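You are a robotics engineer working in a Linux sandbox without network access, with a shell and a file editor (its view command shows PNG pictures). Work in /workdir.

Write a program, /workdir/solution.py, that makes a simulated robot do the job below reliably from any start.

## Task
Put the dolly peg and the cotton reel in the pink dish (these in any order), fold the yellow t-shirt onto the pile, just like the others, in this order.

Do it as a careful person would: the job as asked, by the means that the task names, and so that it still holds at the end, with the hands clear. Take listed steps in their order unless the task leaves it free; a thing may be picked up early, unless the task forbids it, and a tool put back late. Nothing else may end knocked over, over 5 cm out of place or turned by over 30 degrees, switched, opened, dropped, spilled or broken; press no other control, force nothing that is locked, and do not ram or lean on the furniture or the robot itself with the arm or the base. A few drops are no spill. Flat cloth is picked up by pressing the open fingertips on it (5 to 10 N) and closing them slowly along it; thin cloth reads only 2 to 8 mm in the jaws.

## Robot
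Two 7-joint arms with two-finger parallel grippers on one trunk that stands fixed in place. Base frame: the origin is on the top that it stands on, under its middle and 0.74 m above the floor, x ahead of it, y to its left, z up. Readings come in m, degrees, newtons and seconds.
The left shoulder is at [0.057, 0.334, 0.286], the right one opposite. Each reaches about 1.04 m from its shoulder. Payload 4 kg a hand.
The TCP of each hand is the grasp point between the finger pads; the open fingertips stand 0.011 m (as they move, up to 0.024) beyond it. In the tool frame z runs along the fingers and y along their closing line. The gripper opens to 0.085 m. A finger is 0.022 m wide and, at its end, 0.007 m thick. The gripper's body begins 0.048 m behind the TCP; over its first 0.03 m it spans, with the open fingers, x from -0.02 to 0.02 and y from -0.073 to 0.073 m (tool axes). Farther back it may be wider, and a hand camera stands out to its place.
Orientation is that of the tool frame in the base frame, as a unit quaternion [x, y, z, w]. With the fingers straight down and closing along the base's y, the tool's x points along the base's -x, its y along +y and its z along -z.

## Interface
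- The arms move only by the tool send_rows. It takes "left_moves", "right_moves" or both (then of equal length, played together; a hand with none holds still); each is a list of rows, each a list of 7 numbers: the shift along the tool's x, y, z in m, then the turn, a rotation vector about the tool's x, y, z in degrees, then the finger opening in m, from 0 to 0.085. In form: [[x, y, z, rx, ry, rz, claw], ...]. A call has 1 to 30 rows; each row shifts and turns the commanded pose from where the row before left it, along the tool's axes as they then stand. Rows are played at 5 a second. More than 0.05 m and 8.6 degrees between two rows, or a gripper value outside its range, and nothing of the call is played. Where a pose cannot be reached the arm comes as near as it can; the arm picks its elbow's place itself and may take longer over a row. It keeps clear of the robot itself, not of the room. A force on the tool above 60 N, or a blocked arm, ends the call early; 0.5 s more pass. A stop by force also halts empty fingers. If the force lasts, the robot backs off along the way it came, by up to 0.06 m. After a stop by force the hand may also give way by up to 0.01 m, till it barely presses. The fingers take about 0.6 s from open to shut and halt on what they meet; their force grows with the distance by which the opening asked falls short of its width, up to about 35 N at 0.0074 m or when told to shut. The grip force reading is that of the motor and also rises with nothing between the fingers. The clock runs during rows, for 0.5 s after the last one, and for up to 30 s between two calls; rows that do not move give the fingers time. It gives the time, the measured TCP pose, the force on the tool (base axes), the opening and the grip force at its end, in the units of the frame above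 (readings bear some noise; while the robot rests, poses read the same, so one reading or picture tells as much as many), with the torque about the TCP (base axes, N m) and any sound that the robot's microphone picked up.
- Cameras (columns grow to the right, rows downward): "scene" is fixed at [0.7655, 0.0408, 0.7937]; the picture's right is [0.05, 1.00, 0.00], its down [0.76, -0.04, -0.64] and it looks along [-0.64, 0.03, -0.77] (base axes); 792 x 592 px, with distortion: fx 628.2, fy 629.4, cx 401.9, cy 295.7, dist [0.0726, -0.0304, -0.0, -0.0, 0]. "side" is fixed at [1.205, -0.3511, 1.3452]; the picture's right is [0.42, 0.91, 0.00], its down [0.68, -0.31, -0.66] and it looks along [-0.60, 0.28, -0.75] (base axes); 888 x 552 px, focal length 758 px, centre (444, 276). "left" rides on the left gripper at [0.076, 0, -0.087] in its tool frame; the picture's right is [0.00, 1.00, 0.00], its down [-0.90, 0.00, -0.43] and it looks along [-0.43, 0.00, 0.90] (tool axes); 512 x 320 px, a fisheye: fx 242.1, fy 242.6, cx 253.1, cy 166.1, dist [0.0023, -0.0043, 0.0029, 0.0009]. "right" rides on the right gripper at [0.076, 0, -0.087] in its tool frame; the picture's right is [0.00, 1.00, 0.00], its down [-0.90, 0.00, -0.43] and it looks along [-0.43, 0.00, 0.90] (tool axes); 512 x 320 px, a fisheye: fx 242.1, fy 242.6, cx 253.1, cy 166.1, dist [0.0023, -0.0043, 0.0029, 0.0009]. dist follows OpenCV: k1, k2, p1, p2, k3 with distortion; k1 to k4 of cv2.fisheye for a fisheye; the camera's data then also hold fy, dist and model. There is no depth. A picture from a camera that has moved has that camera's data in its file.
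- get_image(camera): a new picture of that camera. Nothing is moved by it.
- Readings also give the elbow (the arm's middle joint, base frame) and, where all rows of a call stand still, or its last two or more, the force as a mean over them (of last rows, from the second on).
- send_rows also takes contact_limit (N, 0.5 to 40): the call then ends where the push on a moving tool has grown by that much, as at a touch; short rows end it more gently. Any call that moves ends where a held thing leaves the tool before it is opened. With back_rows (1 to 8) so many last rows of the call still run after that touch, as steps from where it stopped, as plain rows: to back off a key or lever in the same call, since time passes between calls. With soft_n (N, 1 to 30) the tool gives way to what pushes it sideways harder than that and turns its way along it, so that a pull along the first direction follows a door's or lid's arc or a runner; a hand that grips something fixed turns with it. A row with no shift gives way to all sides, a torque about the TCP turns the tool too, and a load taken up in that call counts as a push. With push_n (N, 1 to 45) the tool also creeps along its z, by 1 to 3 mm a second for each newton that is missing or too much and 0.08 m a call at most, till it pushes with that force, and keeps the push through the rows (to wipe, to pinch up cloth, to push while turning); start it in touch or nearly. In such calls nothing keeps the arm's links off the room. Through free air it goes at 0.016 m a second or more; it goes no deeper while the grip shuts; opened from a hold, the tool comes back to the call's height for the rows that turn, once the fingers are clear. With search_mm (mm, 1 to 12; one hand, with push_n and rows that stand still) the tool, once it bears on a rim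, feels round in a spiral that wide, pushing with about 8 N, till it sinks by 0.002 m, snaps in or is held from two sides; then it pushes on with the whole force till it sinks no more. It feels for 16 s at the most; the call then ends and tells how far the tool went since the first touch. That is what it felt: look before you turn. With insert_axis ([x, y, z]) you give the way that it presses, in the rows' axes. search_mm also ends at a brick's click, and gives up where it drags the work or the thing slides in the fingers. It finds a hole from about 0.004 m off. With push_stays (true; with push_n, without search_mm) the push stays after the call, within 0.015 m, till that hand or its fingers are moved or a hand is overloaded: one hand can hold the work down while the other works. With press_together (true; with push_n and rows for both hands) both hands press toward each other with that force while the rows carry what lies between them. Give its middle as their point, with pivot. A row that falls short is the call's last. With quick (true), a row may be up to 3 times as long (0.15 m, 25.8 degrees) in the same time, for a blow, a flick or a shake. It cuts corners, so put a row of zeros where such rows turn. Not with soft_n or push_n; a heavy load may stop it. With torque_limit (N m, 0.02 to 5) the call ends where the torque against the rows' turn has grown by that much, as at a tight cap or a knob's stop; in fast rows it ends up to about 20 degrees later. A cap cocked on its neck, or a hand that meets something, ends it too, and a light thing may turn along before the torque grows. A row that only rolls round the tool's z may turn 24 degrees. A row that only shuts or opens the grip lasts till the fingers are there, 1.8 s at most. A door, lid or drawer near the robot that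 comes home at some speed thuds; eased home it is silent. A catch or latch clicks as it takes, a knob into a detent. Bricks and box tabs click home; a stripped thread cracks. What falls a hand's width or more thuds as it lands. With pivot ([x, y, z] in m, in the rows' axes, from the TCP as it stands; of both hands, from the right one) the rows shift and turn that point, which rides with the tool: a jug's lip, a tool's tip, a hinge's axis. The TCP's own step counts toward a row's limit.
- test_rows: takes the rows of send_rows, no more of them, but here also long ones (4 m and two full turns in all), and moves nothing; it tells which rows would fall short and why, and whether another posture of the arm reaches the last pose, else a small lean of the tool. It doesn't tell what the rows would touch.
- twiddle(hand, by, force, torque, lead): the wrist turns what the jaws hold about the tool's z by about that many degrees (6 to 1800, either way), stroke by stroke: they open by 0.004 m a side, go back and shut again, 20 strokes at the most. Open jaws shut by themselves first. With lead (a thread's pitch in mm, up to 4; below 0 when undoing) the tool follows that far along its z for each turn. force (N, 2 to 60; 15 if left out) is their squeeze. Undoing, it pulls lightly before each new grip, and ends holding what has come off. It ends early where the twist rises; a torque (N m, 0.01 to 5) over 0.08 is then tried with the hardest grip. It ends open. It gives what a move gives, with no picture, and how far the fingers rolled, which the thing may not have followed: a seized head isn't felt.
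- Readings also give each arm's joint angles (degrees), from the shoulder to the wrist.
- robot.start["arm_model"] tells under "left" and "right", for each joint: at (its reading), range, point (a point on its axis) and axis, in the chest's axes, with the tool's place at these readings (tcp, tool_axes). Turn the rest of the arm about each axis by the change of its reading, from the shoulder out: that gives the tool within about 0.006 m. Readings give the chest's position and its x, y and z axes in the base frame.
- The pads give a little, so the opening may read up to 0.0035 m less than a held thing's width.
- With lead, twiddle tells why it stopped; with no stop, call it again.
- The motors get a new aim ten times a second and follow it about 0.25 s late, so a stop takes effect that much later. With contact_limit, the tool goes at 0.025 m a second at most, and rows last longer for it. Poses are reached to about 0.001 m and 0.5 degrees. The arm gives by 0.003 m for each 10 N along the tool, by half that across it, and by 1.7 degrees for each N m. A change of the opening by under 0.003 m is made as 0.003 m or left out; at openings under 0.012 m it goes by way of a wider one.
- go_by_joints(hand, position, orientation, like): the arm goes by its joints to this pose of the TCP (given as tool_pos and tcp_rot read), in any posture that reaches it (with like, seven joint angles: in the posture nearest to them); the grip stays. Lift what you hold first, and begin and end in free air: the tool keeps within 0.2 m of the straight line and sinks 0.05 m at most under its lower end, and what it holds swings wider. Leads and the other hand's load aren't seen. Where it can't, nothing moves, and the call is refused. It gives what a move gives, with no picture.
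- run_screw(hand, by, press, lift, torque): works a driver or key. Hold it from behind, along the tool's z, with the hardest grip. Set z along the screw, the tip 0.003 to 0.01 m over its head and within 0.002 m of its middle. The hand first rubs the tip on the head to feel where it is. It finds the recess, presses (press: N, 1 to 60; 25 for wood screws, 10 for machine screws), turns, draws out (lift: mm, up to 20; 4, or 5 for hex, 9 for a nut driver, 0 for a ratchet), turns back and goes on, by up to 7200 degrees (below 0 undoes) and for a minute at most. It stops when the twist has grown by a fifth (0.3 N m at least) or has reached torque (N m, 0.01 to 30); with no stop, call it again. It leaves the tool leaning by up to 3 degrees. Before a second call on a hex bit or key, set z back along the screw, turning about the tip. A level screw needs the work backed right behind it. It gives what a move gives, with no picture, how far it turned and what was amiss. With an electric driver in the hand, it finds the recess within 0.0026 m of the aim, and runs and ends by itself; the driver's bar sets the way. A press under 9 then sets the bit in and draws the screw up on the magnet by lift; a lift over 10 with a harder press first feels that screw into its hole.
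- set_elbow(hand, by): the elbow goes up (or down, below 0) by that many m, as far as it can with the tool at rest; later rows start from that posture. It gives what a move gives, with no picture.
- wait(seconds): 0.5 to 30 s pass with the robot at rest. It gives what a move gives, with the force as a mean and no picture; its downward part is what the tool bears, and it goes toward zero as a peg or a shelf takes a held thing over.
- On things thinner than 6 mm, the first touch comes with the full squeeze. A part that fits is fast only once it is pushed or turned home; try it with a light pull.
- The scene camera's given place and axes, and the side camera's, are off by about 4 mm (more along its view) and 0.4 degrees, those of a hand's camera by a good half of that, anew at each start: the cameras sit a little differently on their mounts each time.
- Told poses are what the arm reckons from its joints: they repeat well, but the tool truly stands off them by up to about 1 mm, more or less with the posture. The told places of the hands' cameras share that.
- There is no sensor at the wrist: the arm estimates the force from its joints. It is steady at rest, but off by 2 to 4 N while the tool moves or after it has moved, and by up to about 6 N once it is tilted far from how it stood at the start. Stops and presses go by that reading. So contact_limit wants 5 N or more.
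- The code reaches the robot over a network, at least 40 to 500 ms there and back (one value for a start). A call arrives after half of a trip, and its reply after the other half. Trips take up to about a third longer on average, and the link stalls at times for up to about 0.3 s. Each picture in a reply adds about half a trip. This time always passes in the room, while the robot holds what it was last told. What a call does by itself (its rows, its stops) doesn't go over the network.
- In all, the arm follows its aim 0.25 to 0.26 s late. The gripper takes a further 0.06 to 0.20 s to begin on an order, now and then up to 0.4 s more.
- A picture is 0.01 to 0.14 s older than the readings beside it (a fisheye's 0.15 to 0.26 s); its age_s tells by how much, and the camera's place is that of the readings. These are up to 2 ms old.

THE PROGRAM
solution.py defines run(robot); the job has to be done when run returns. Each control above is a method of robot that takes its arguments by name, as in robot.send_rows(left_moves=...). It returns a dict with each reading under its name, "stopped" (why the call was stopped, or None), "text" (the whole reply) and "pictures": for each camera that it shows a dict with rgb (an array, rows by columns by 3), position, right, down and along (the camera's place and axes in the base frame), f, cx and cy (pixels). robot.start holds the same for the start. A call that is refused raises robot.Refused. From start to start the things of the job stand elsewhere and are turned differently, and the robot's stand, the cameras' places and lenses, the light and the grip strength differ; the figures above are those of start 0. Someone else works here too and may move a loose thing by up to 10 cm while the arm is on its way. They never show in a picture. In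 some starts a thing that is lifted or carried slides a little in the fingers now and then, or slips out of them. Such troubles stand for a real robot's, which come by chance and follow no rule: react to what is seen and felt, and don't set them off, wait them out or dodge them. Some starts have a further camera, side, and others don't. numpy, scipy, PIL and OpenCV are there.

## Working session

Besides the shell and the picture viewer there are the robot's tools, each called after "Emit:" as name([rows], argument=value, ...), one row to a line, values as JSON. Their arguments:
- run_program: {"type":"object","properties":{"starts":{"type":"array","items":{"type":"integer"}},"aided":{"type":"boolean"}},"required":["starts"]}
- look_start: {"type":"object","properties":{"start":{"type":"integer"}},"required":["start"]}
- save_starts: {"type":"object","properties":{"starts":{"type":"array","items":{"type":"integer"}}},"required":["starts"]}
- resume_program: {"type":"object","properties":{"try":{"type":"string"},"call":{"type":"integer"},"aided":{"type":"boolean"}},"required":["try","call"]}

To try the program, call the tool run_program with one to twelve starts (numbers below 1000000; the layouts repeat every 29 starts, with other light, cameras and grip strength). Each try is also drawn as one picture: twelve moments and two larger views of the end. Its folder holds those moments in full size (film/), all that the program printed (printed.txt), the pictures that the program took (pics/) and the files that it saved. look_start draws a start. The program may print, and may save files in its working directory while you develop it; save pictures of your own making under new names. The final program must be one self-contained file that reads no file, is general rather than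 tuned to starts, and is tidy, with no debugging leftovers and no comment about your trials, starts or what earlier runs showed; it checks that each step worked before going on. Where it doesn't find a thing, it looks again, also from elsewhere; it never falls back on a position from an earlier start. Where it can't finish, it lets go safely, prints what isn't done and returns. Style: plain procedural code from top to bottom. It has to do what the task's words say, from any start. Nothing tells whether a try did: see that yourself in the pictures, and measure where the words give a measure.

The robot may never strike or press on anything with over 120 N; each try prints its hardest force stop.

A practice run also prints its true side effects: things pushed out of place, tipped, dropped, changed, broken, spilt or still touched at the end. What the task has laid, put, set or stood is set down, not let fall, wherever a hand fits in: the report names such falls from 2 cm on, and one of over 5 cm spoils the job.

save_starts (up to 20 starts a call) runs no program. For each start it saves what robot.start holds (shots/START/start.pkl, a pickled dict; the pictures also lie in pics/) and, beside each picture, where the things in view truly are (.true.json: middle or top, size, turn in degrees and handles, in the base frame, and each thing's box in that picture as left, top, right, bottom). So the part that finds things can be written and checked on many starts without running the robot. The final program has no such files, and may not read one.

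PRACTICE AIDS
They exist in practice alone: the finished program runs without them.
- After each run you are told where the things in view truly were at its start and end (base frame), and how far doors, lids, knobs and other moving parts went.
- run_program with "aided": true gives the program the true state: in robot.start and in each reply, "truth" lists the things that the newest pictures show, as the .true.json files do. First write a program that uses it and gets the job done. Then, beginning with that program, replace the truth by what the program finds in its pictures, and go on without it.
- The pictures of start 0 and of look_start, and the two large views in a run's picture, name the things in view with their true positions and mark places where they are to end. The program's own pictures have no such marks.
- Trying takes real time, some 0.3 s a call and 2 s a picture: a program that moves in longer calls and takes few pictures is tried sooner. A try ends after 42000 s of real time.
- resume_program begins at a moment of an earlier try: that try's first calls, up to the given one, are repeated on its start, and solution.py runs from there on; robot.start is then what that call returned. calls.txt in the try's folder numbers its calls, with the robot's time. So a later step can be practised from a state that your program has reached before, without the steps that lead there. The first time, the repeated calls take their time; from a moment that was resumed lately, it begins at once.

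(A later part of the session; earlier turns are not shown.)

View /workdir/tmp/g.png

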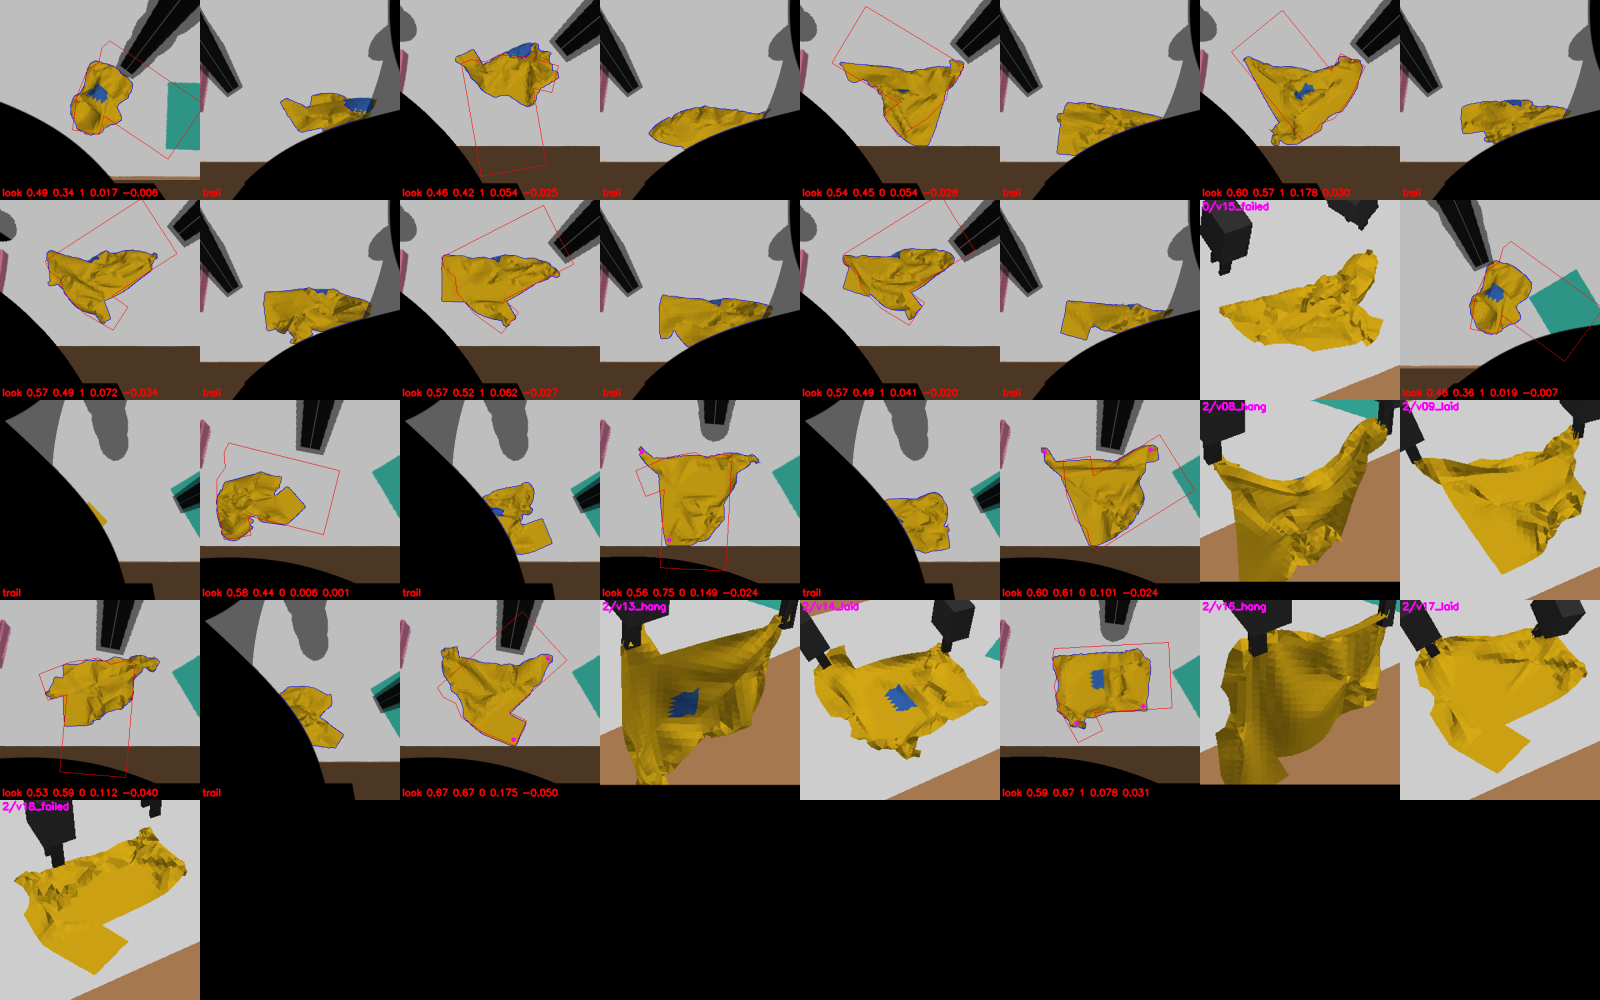

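```bash
cd /workdir; ls; wc -l sol/*; cat sol/build.sh; cat sol/dev.py; cat sol/9_run.py
```

```text
pics
runs
shots
sim
sol
solution.py
start0
tmp
  268 sol/1_motion.py
  166 sol/2_sight.py
  337 sol/3_things.py
  411 sol/4_cloth.py
   41 sol/9_run.py
    1 sol/build.sh
   80 sol/dev.py
    1 sol/variants.py
 1305 total
cd /workdir/sol; cat [1-9]_*.py > /workdir/tmp/clean.py; cat /workdir/tmp/clean.py dev.py > /workdir/solution.py; python -c "import ast;ast.parse(open('/workdir/solution.py').read())"


import time as _time, json as _json, traceback as _tb
np.set_printoptions(precision=3, suppress=True, linewidth=220)
_T0 = _time.time()
def log(*a):
    with open('log.txt', 'a') as f: print(*a, file=f)
def _truth(r):
    t = r.get('truth')
    return t if isinstance(t, list) else (t or {}).get('things', [])
class Spy:
    def __init__(s, robot): s.r = robot; s.start = robot.start; s.Refused = robot.Refused; s.n = 0; s.truth = {t['name']: t for t in _truth(robot.start)}
    def __getattr__(s, name):
        def call(**kw):
            import inspect
            who = '/'.join(f.function for f in inspect.stack(0)[1:5] if f.function not in ('move', 'set_grip', '<listcomp>', 'run', '_run'))
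            s.n += 1
            if _time.time() - _T0 > V.get('limit', 7000): raise TimeoutError
            try: r = getattr(s.r, name)(**kw)
            except s.Refused as e: log(s.n, name, who, 'REFUSED', e); raise
            for t in _truth(r): s.truth[t['name']] = t
            if V.get('dz') and 'left_tool_pos' in r:
                r = dict(r)
                for h in HANDS: r[h + '_tool_pos'] = [round(a - b, 4) for a, b in zip(r[h + '_tool_pos'], (0, 0, V['dz']))]
            opts = {k: (len(v) if k.endswith('moves') else v) for k, v in kw.items() if k not in ('position', 'orientation', 'like')}
            line = f"{s.n} t={r.get('time', 0):.1f} real={_time.time() - _T0:.0f} {who} {opts}"
            if name == 'get_image':
                with open('state_%03d.json' % s.n, 'w') as f: _json.dump({'poses': {h: now[h].tolist() for h in HANDS}, 'open': {h: width_in(h) for h in HANDS}, 'gain': {h: g.tolist() for h, g in now['gain'].items()}, 'table': np.array(now['table']).tolist(), 'truth': _truth(r), 'who': who}, f)
            elif 'left_tool_pos' in r:
                for h in HANDS:
                    if h + '_moves' in kw or kw.get('hand') == h:
                        line += f"\n      {h[0]} {r[h + '_tool_pos']} F{r[h + '_force']} o{r[h + '_opening']} g{r[h + '_finger_force']} q{[round(q) for q in r[h + '_joint angles']]}"
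                if r['stopped']: line += '\n      STOP ' + str(r['stopped'])
                for l in r['text'].split('\n'):
                    if l and not l.startswith(('time', 'left_', 'right_', 'chest', 'truth')) and 'joints allow' not in l: line += '\n      # ' + l[:300]
            log(line)
            return r
        return call
_run = run
def run(robot):
    global SPY
    SPY = Spy(robot)
    try: _run(SPY)
    except Exception:
        log(_tb.format_exc()); print(_tb.format_exc()[-300:])
import os as _os
START = int(_os.getcwd().split('start')[-1])
V = dict(notch=0.02, extra=0.0, gather=0.014, gather2=0.014, tilt=0.0, shift=0.07, hemover=1, hemin=0.024, short=0.06, deep=0.018, longer=-0.01, endin=0.012, endz=0.02, open=0.05, rounds=7, fit=1.1, whole=0.83, edge=(0.02, 0.03))
exec(open('/workdir/sol/variants.py').read())
_shown = [0]
def show(robot, tag, view=None, mask=None, outline=None, spots=None):
    _shown[0] += 1; name = 'v%02d_%s' % (_shown[0], tag.split()[0])
    if view is not None:
        im = view['rgb'][..., ::-1].copy(); im[~view['known']] //= 2
        im[cv2.Canny(mask.astype('u1') * 255, 1, 2) > 0] = (255, 0, 0)
        if outline is not None: cv2.polylines(im, [((outline - view['xy'][0, 0]) / view['cell'])[:, ::-1].astype('i4')], True, (0, 0, 255), 1)
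        for p in ([] if spots is None else spots): cv2.circle(im, tuple(int(v) for v in ((p - view['xy'][0, 0]) / view['cell'])[::-1]), 4, (255, 0, 255), -1)
        cv2.putText(im, tag, (4, im.shape[0] - 8), 0, .55, (0, 0, 255), 2); cv2.imwrite(name + '_top.png', im)
    if view is None or V.get('all', 1):
        spot = np.r_[now['pile'][0] if tag[:3] in ('end', 'ove') else now['work'] + [0.08, 0], 0.1]; best = None
        for cam in ('scene', 'side'):
            c = robot.start['pictures'].get(cam)
            if c:
                d = spot - c['position']; z = d @ c['along']; h, w = c['rgb'].shape[:2]
                room = min((w / 2 - abs(d @ c['right']) / z * c['f']), (h / 2 - abs(d @ c['down']) / z * c['f'])) * z / c['f']
                score = min(room, .33) - .02 * z
                if best is None or score > best[0]: best = (score, cam)
        p = robot.get_image(camera=best[1])['pictures'][best[1]]; cv2.imwrite(name + '_cam.png', p['rgb'][..., ::-1])
    t = SPY.truth.get('yellow t-shirt', {})
    log('SHOW', tag, {k: t.get(k) for k in ('centre', 'own_corners', 'neck', 'lies_open', 'top_z')})

_plan = plan
def plan(ways, start=None):
    if start: return _plan(ways, start)
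    tr = _plan(ways); n = len(next(iter(tr.values())))
    for h in tr:
        c = [strain(h, tr[h][k, :6], tr[OTHER[h]][k, :6] if OTHER[h] in tr else None)[0] for k in range(n)]
        if max(c) > 0.8: log('   STRAIN', h, np.round(max(c), 2), int(np.argmax(c)), '/', n, tr[h][np.argmax(c), :6])
    return tr



def begin(robot):
    now.clear()
    now.update(grip={hand: 0.085 for hand in HANDS}, gain={}, pictures=[],
               table=(np.array([-0.16, -0.4]), np.array([0.5, 0.4])),
               room=(np.array([-0.2, -0.44]), np.array([0.6, 0.44])))
    note(robot.start)


def run(robot):
    begin(robot)
    survey(robot)
    log('table', now['table'], now['room'])
    now['pile'] = find_pile(robot)
    log('pile', now['pile'][0], np.degrees(now['pile'][1]))
    heap = find(robot, 'shirt')
    view = from_above(now['latest'], heap[0], 0.2, 0.025, 0.01)
    obstacles = view['xy'][coloured(view, 'yellow', 'teal')]
    for name in ('reel', 'peg'):
        ok = put_in_dish(robot, name)
        print(name, ok, end=' ')
    choose_work_place()
    zone = ((now['work'] + [0.03, 0], np.pi / 2), (0.6, 0.5))
    print('room', make_room(robot, zone, obstacles) and make_room(robot, zone, obstacles), np.round(now['dish'][0], 2), end=' ')
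    shirt(robot)


def shirt(robot, steps=(fold_sides, fold_in_half, put_on_pile)):
    for step in steps:
        ok = step(robot)
        log('STEP', step.__name__, ok)
        if step is not fold_sides: put_down(robot)
        if not ok:
            print('failed', step.__name__)
            show(robot, 'failed')
            return
    view, mask = look_over(robot, now['pile'][0], 0.42, 0.06)
    box, size, fill = measure(view, mask, now['pile'])
    show(robot, 'end %.3f %.3f %.2f' % (*size, fill), view, mask, place(now['pile'], rectangle(PACKET_SIZE)))
    log('END', local(now['pile'], box[0]), np.degrees(box[1] - now['pile'][1]))
```

```bash
cd /workdir; cat sol/4_cloth.py
```

```text
# ---------------------------------------------------------------- handling cloth

PINCH = 0.04  # opening with which the fingertips are pressed on the cloth


def settle(choices):
    """For each hand the least strained of its poses, given the other's; and their cost."""
    poses = {hand: easiest(hand, choices[hand], raised(rest_pose(OTHER[hand]), 9))[0] for hand in choices}
    costs = {}
    for hand in [*choices] * 2:
        poses[hand], costs[hand] = easiest(hand, choices[hand], poses.get(OTHER[hand]))
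    return poses, sum(costs.values())


def plan_pair(spots, headings, routes, orders):
    """Cost and poses for both hands to pinch two spots, and their ways from there.

    Of the headings the first is preferred. A route lists places, each with the hand's turn by then.
    """
    starts = []
    for hands in orders:
        for rank, given in enumerate(headings):
            options = []
            for hand, spot in zip(hands, spots):
                outward = bearing(spot[:2] - SHOULDER[hand][:2])
                first = outward + wrap(given - outward, np.pi)
                options.append([first, first - np.pi * np.sign(first - outward)])
            for pair in [(a, b) for a in options[0] for b in options[1]]:
                takes, cost = settle({hand: np.array([[*spot, heading, *(pitch * unit(heading))] for pitch in PITCHES])
                                      for hand, spot, heading in zip(hands, spots, pair)})
                rolls = sum((takes[hand][3] - now[hand][3]) ** 2 for hand in hands)
                ways = {hand: np.array(route) + [0, 0, 0, takes[hand][3]] for hand, route in zip(hands, routes)}
                starts.append((cost + 0.02 * rolls + 1.5 * rank, takes, ways))
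    best = (np.inf,)
    for cost, takes, ways in sorted(starts, key=lambda entry: entry[0]):
        if cost < best[0]:
            tracks = plan({hand: [(target, None) for target in way] for hand, way in ways.items()}, takes)
            cost += max(sum(strain(hand, tracks[hand][k, :6], tracks[OTHER[hand]][k, :6])[0] for hand in HANDS)
                        for k in range(len(tracks["left"])))
            cost += 0.3 * sum((tracks[hand][-1, 4:6] ** 2).sum() for hand in HANDS)
            best = min(best, (cost, takes, ways), key=lambda entry: entry[0])
    log('pair %.2f' % best[0], *[f'{h} {best[1][h]} -> {best[2][h][-1]}' for h in best[1]])
    return best


def out_of_way(hand, points):
    """A pose for a free hand, near its rest pose but well to the side of some points."""
    poses = np.array([rest_pose(hand) + [x, SIDE[hand] * y, 0, SIDE[hand] * y, 0, 0]
                      for x in (0, 0.08, 0.16) for y in np.arange(0, 0.5, 0.04)])
    gaps = poses[:, None, :2] - np.array(points)
    gaps = np.hypot(0.5 * gaps[..., 0], np.maximum(SIDE[hand] * gaps[..., 1], 0)).min(axis=1)
    wish = 20 * np.maximum(0.38 - gaps, 0) ** 2 + 0.3 * np.linalg.norm(poses - rest_pose(hand), axis=1)
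    return easiest(hand, poses, raised(rest_pose(OTHER[hand]), 9), wish)[0]


def backed(pose, height):
    """A pose drawn back along its fingers to a height."""
    axis = rotation(pose).apply([0, 0, 1])[0]
    return np.r_[pose[:3] + axis * (height - pose[2]) / axis[2], pose[3:]]


def holding(hands):
    return all(width_in(hand) > 0.001 for hand in hands)


def pinch(robot, poses, opening=PINCH):
    """Press the open fingertips on the cloth and shut them; true if every hand has some."""
    move(robot, {hand: [(backed(pose, pose[2] + 0.085), opening),
                        (backed(pose, pose[2] + 0.011 * np.linalg.norm(pose[4:])), opening)] for hand, pose in poses.items()})
    set_grip(robot, {hand: opening * np.array([1, 0.75, 0.5, 0]) for hand in poses}, push_n=8)
    return holding(poses)


def let_go(robot, hands):
    """Open the fingers where they are and draw them back."""
    set_grip(robot, {hand: [0.03] for hand in hands})
    clear = {hand: backed(now[hand], now[hand][2] + 0.04) for hand in hands}
    move(robot, {hand: [(pose, None), (raised(pose, 0.07), None)] for hand, pose in clear.items()})


def carry(robot, ways, pace=0.045):
    """Take held cloth along ways of bare targets; true if it is still held at their ends."""
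    held = [hand for hand in ways if holding([hand])]
    move(robot, {hand: [(target, None) for target in way] for hand, way in ways.items()}, pace)
    return not now["reply"]["stopped"] and holding(held)


def put_down(robot):
    """After a mishap, trail whatever is still held onto the table and let go of it."""
    held = [hand for hand in HANDS if holding([hand])]
    x, y = now["work"]
    if any(now[hand][2] > 0.1 for hand in held):
        ys = {hand: np.clip(now[hand][1], y - 0.2, y + 0.2) for hand in held}
        carry(robot, {hand: [at_height(now[hand][:3], 0.56), [x + 0.17, ys[hand], 0.56], [x + 0.17, ys[hand], 0.42],
                             [x - 0.09, ys[hand], 0.03]] for hand in held})
    low = [hand for hand in HANDS if hand in held or now[hand][2] < 0.1]
    if low:
        let_go(robot, low)


# ---------------------------------------------------------------- seeing the shirt

# Half the flat shirt, across from its middle and down from its shoulders.
HALF = np.array([(0, 0.018), (0.05, 0), (0.146, 0.022), (0.255, 0.076), (0.215, 0.166), (0.15, 0.14), (0.15, 0.42)])
PACKET_SIZE = (0.176, 0.217)
FOLD = 0.087  # the side folds lie this far from the middle
ONE_SIDE_FOLDED = np.r_[[(-0.05, 0)], HALF, [(0.1, 0.42), (-FOLD, 0.42), (-FOLD, 0.008)]]


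def cloth_in(pictures, centre, height=0.005):
    """The view from above around a centre, pieced from pictures, and the shirt's mask in it."""
    view = from_above(pictures[0], centre, 0.44, height, 0.002)
    for picture in pictures[1:]:
        more, missing = from_above(picture, centre, 0.44, height, 0.002), ~view["seen"]
        for key in ("rgb", "hsv", "known", "seen"):
            view[key][missing] = more[key][missing]
    parts = blobs(view, grown(view, grown(view, coloured(view, "yellow"), -0.004), 0.004), 0.004)
    mask = np.zeros(view["known"].shape, np.uint8)
    for part in parts:
        cv2.drawContours(mask, [rim_of(part)], 0, 1, -1)
    return view, mask > 0


def rim_of(mask):
    return max(cv2.findContours(mask.astype(np.uint8), cv2.RETR_EXTERNAL, cv2.CHAIN_APPROX_NONE)[0], key=len)


def look_over(robot, centre, height, level=0.005):
    """The view from above and the shirt's mask, from as many places as it takes to show all of it."""
    pictures, aim = [], np.array(centre)
    for _ in range(3):
        hand = nearest_hand(aim)
        aside = out_of_way(OTHER[hand], [aim])
        ways = {hand: [(look_pose(hand, aim, height, aside)[0], 0.0)], OTHER[hand]: [(aside, 0.0)]}
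        move(robot, ways)
        if any(wound_up(name) for name in HANDS):
            rest(robot, HANDS)
            for name in filter(wound_up, HANDS):
                stand_up(robot, name)
            move(robot, ways)
        pictures.append(take_picture(robot, hand))
        view, mask = cloth_in(pictures, centre, level)
        cut = grown(view, mask, 0.008) & ~view["seen"]
        if cut.sum() < 15:
            break
        aim = (aim + view["xy"][cut].mean(axis=0)) / 2
    return view, mask


def corner_of(view, mask, direction, inset):
    """A spot just inside the mask's farthest point in a direction, and the corner's direction."""
    points = view["xy"][mask]
    tip = points[np.argmax(points @ direction)]
    outward = bearing(tip - points[np.linalg.norm(points - tip, axis=1) < 0.045].mean(axis=0))
    return tip - inset * unit(outward), outward


def farthest_corner(view, mask, start):
    points = view["xy"][mask] - start
    return corner_of(view, mask, unit(bearing(points[np.argmax(np.linalg.norm(points, axis=1))])), 0.017)


def notch_of(view, mask):
    """A spot just inside the deepest notch of a heap, where its layers part."""
    outline = rim_of(mask)
    hull = cv2.convexHull(outline)
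    column, row = max(outline[:, 0], key=lambda point: cv2.pointPolygonTest(hull, point.astype(float), True))
    outward = bearing(view["xy"][row, column] - view["xy"][mask].mean(axis=0))
    return view["xy"][row, column] - V["notch"] * unit(outward), outward


def find_side(view, mask):
    """Frame of the shirt, which of its sides lies spread out (1 or -1), and how well that fits."""
    coarse = {key: value if key == "cell" else value[::2, ::2] for key, value in view.items()}
    coarse["cell"] *= 2
    fits = []
    for sign in (1, -1):
        outline = np.insert(ONE_SIDE_FOLDED, 7, (0.15, 0.3), axis=0) * [sign, 1]
        frame, _ = match(coarse, mask[::2, ::2], outline, np.radians(np.arange(0, 360, 6)), 8)
        frame, fit = match(view, mask, outline, frame[1] + np.radians(np.arange(-4, 4.1, 1)), 8)
        fits.append((frame, sign, fit))
    return max(fits, key=lambda entry: entry[2])


def side_spots(view, mask, frame, sign):
    """Where to pinch the sleeve and the hem corner of a side, or None."""
    spots = []
    mask = mask & (view["xy"][..., 0] < now["table"][1][0] - 0.006)
    for corner, direction, reach in ((HALF[3], (0.94, -0.34), 0.09), (HALF[6], (0.6, 0.8), 0.15)):
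        close = mask & (np.linalg.norm(view["xy"] - place(frame, corner * [sign, 1]), axis=-1) < reach)
        if not close.any():
            return None
        spots.append(corner_of(view, close, place((0, frame[1]), np.array(direction) * [sign, 1]), 0.018)[0])
    return np.array(spots)


def folded_edge(view, mask, frame, sign):
    """How far from the shirt's middle its folded side runs, at the shoulders and at the hem."""
    across, along = (local(frame, view["xy"][mask]) * [-sign, 1]).T
    marks = np.arange(0.04, 0.39, 0.02)
    return np.polyval(np.polyfit(marks, [across[np.abs(along - mark) < 0.005].max(initial=0) for mark in marks], 1), [0, 0.42])


def face_up(view, mask):
    """Whether the print on the shirt's chest shows."""
    return (coloured(view, "blue") & grown(view, mask, 0.01)).sum() * view["cell"] ** 2 > 0.0003


# ---------------------------------------------------------------- spreading the shirt

def choose_work_place():
    """Keep where the shirt's middle will lie, and the hands for its collar end and its hem."""
    low, high = now["table"]
    side = np.sign(now["pile"][0][1] - (low[1] + high[1]) / 2)
    edge = (side * place(now["pile"], rectangle(PILE_SIZE))[:, 1]).min()
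    now["work"] = np.array([min(high[0] - 0.225, 0.27), side * min(0.02, edge - 0.255)])
    now["hands"] = HANDS if now["work"][1] > -0.2 else HANDS[::-1]


def hang_and_lay(ends):
    """Routes that hang the shirt up in front of the table and draw it inward, to two places."""
    front = now["table"][1][0]
    out = min(front + 0.1, now["room"][1][0] - 0.07)
    low = 0.5 if out < front + 0.05 else 0.3
    routes = []
    for x, y in ends:
        drop = x - ends[:, 0].min()
        routes.append([[front - 0.12, y, 0.56 - drop], [out, y, 0.56 - drop], [out, y, low - drop],
                       [0.4 * out + 0.6 * ends[:, 0].min() + 0.7 * drop, y, 0.2 - 0.7 * drop], [x, y, 0.02]])
    return routes


def draw_out(robot, spot, outward, height):
    """Hang the shirt from a spot, trail it over the table, take its far corner too and lay it between the hands."""
    (first, second), (x, y) = now["hands"], now["work"]
    side = SIDE[first]
    start, end = np.array([[x + 0.06, y - side * 0.19], [x + 0.06, y + side * 0.24]])
    aside = out_of_way(second, [spot, start])
    pose, _ = easiest(first, level_poses([*spot, height], outward + np.radians([-30, -15, 0, 15, 30])), aside)
    move(robot, {first: [(at_height(now[first], max(now[first][2], 0.2)), None)], second: [(aside, None)]})
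    if not pinch(robot, {first: pose}):
        return
    middle = 0.6 * spot + 0.4 * start
    if not carry(robot, {first: [[*spot, 0.15], [*middle, 0.42], [*start, 0.56], [*start, 0.44], [*end, 0.05]]}):
        return
    view, mask = cloth_in([look_at(robot, second, start + [0, side * 0.06], 0.36)], now["work"], 0.01)
    show(robot, 'trail', view, mask)
    if not mask.any():
        return
    spot, outward = farthest_corner(view, mask, now[first][:2])
    pose, _ = easiest(second, level_poses([*spot, 0.008], outward + np.radians([-20, 0, 20])))
    if pinch(robot, {second: pose}):
        span = min(np.linalg.norm(now[first][:3] - now[second][:3]) - 0.02, 0.46)
        routes = hang_and_lay(np.array([[x - 0.09, y + SIDE[hand] * span / 2] for hand in HANDS]))
        carry(robot, {hand: [at_height(now[hand][:3], 0.1), *route] for hand, route in zip(HANDS, routes)})


def fold_over(frame, sign, grips):
    """Routes that lay a side of the shirt over its middle, for fingertips at two places on it."""
    return [[[*place(frame, [sign * (FOLD + 0.005), along]), 0.9 * (across - FOLD) + 0.008],
             [*place(frame, [sign * (2 * FOLD - across), along]), 0.018]] for across, along in grips]


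def lay_flat(robot, frame, sign, spots):
    """Hang the shirt by a sleeve and the hem corner below it, lay it flat and fold that side in.

    False if the hands can't take it that way round.
    """
    near, (x, y) = SIDE[now["hands"][0]], now["work"]
    sleeve = np.clip(local(frame, spots[0]) * [sign, 1], (0.19, 0.05), (0.24, 0.1))
    apart = np.linalg.norm(spots[0] - spots[1]) + V["extra"]
    hem = (0.137, min(sleeve[1] + np.sqrt(max(apart ** 2 - (sleeve[0] - 0.137) ** 2, 0)), 0.407 + V["extra"]))
    grips = np.array([sleeve, hem]) - [V["gather"], 0]
    goal = (np.array([x, y + near * 0.21]), -near * np.pi / 2)
    turn = wrap(goal[1] - frame[1])
    routes = [[[*spot, 0.1, 0]] + [[*point, turn] for point in lay + fold] for spot, lay, fold in
              zip(spots, hang_and_lay(place(goal, grips * [near, 1])), fold_over(goal, near, grips))]
    for k in (1, 2, 3): routes[1][k][2] -= V["tilt"]
    cost, takes, ways = plan_pair(np.c_[spots, [0.008] * 2], [frame[1]], routes, [now["hands"]])
    log('grips', grips.ravel(), 'goal', goal)
    if cost > 8 or abs(turn) > 2.0:
        return False
    if pinch(robot, takes) and carry(robot, {hand: way[:4] for hand, way in ways.items()}):
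        show(robot, 'hang')
        if carry(robot, {hand: way[4:-2] for hand, way in ways.items()}):
            show(robot, 'laid')
            carry(robot, {hand: way[-2:] for hand, way in ways.items()}, 0.03)
    return True


# ---------------------------------------------------------------- folding

def fold_far_side(robot, frame, sign, spots, edge):
    """Draw the shirt outward by its open side and fold that in, abreast of the other fold."""
    ends = place(frame, [[sign * (FOLD - edge[0]), 0], [sign * (FOLD - edge[1]), 0.42]])
    frame = (ends[0], bearing(ends[1] - ends[0]))
    grips = local(frame, spots) * [sign, 1] - [V["gather2"], 0]
    goal = (frame[0] + [V["shift"], 0], frame[1])
    routes = [[[*point, 0] for point in ([*spot, 0.018], [*place(goal, grip * [sign, 1]), 0.018], *fold)]
              for spot, grip, fold in zip(spots, grips, fold_over(goal, sign, grips))]
    _, takes, ways = plan_pair(np.c_[spots, [0.008] * 2], [frame[1]], routes, [now["hands"]])
    now["shirt"] = goal
    return pinch(robot, takes) and carry(robot, ways, 0.035)


def measure(view, mask, like):
    """Frame at the middle of a folded shirt, turned about like another, its size and how square it is."""
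    points = view["xy"][mask]
    angle = like[1] + wrap(box_of(points)[0][1] - like[1], np.pi / 2)
    low, high = np.percentile(local((0, angle), points), [0.5, 99.5], axis=0)
    return (place((0, angle), (low + high) / 2), angle), high - low, len(points) * view["cell"] ** 2 / np.prod(high - low)


def fold_in_half(robot):
    """Lay the hem end of the strip on its collar end."""
    view, mask = look_over(robot, place(now["shirt"], [0, 0.21]), 0.5, 0.008)
    if not mask.any():
        return False
    box, size, fill = measure(view, mask, (0, now["shirt"][1] + np.pi * V["hemover"]))
    show(robot, 'strip %.3f %.3f %.2f' % (*size, fill), view, mask, place(box, rectangle(size)))
    inside = local(box, view["xy"][mask])
    end = inside[inside[:, 1] < 0.05 - size[1] / 2]
    sides = np.percentile(end[:, 0], [1, 99]) + [V["hemin"], -V["hemin"]]
    spots = np.array([[across, end[np.abs(end[:, 0] - across) < 0.012, 1].min(initial=0.05 - size[1] / 2) + 0.014]
                      for across in sides])
    routes = []
    for spot in spots:
        goal = np.array([spot[0] - sides.mean(), size[1] / 2 - V["short"]])
        routes.append([[*place(box, spot + share * (goal - spot)), height, 0]
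                       for share, height in ((0.03, 0.025), (0.25, 0.115), (0.5, 0.155), (0.75, 0.115), (1, 0.028))])
    _, takes, ways = plan_pair(np.c_[place(box, spots), [0.012] * 2], box[1] + np.array([np.pi / 2, 0]), routes,
                               [HANDS, HANDS[::-1]])
    now["shirt"] = (place(box, [0, size[1] / 4]), box[1])
    return pinch(robot, takes) and carry(robot, ways, 0.035)


def plan_transfer(box, size):
    """Hand and poses to lift the folded shirt by its fold and to draw it onto the pile, collar up."""
    pile, grip = now["pile"], V["deep"] - size[1] / 2
    length, last = size[1] + V["longer"], PACKET_SIZE[1] / 2 - V["endin"]
    top = PILE_TOP + length + 0.03
    begin, over = place(box, [0, grip + 0.07]), place(pile, [0, last - length - 0.015])
    lay = [(over, top), (over, top - 0.04)] + [
        (place(pile, [0, last - length * (1 - np.sin(angle))]), PILE_TOP + V["endz"] + (length - 0.02) * np.cos(angle))
        for angle in np.radians([20, 45, 68, 90])]
    choices = []
    for hand in HANDS:
        idle = out_of_way(OTHER[hand], [box[0], pile[0]])
        for take in level_poses([*place(box, [0, grip]), 0.03], [box[1] + np.pi / 2], np.radians([-30, -15, 0, 15, 30])):
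            pitch, least = take[4:] @ unit(take[3]), wrap(pile[1] + np.pi * (1 - V["hemover"]) - box[1])
            for turn in (least, least - 2 * np.pi * np.sign(least)):
                steps = [(take[:2], 0.05, 0)] + [(begin + share * (over - begin), top, share * turn)
                                                 for share in np.arange(0, 1, 0.125)] + [(*step, turn) for step in lay]
                poses, costs = zip(*[easiest(hand, [
                    [*point, height, take[3] + by, *(pitch * unit(take[3] + by) + sway * unit(take[3] + by + np.pi / 2))]
                    for sway in np.radians(np.arange(-40, 41, 5))], idle) for point, height, by in steps])
                choices.append((easiest(hand, [take], idle)[1] + max(costs) + 0.05 * abs(turn), hand, take, poses, idle))
    log('transfer %.2f' % min(c[0] for c in choices))
    return min(choices, key=lambda choice: choice[0])[1:]


def put_on_pile(robot):
    view, mask = look_over(robot, now["shirt"][0], 0.42, 0.02)
    if not mask.any():
        return False
    box, size, fill = measure(view, mask, now["shirt"])
    show(robot, 'packet %.3f %.3f %.2f' % (*size, fill), view, mask, place(box, rectangle(size)))
    hand, take, poses, idle = plan_transfer(box, size)
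    move(robot, {hand: [(at_height(now[hand], max(now[hand][2], 0.2)), None)], OTHER[hand]: [(idle, None)]})
    if not (pinch(robot, {hand: take}, V["open"]) and carry(robot, {hand: poses[:-5]}, 0.04)):
        return False
    show(robot, 'over')
    return carry(robot, {hand: poses[-5:]}, 0.025)


def fold_sides(robot):
    """Spread the shirt face down, as often as it takes, and fold both its sides in."""
    centre = None
    for _ in range(V["rounds"]):
        if centre is None:
            heap = find(robot, "shirt")
            if heap is None:
                return False
            view, mask = cloth_in([now["latest"]], heap[0], 0.025)
        else:
            view, mask = look_over(robot, centre, 0.52)
        if not mask.any():
            centre = None
            continue
        centre, middle = now["work"] + [0.06, 0], view["xy"][mask].mean(axis=0)
        frame, sign, fit = find_side(view, mask)
        whole = overlap(view, mask, place(frame, ONE_SIDE_FOLDED * [sign, 1]))
        spots = side_spots(view, mask, frame, sign) if fit + whole > V["fit"] else None
        edge = folded_edge(view, mask, frame, sign)
        show(robot, 'look %.2f %.2f %d %.3f %.3f' % (fit, whole, face_up(view, mask), *edge), view, mask, place(frame, ONE_SIDE_FOLDED * [sign, 1]), spots)
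        if spots is None:
            spot, outward = farthest_corner(view, mask, middle)
            if np.linalg.norm(spot - middle) < 0.13:
                draw_out(robot, *notch_of(view, mask), 0.018)
            else:
                draw_out(robot, spot, outward, 0.012)
        elif whole > V["whole"] and not face_up(view, mask) and (np.abs(edge - FOLD) < V["edge"]).all():
            if fold_far_side(robot, frame, sign, spots, edge):
                put_down(robot)
                return True
        elif not lay_flat(robot, frame, sign, spots):
            draw_out(robot, spots[0], bearing(spots[0] - middle), 0.008)
        put_down(robot)
    return False
```

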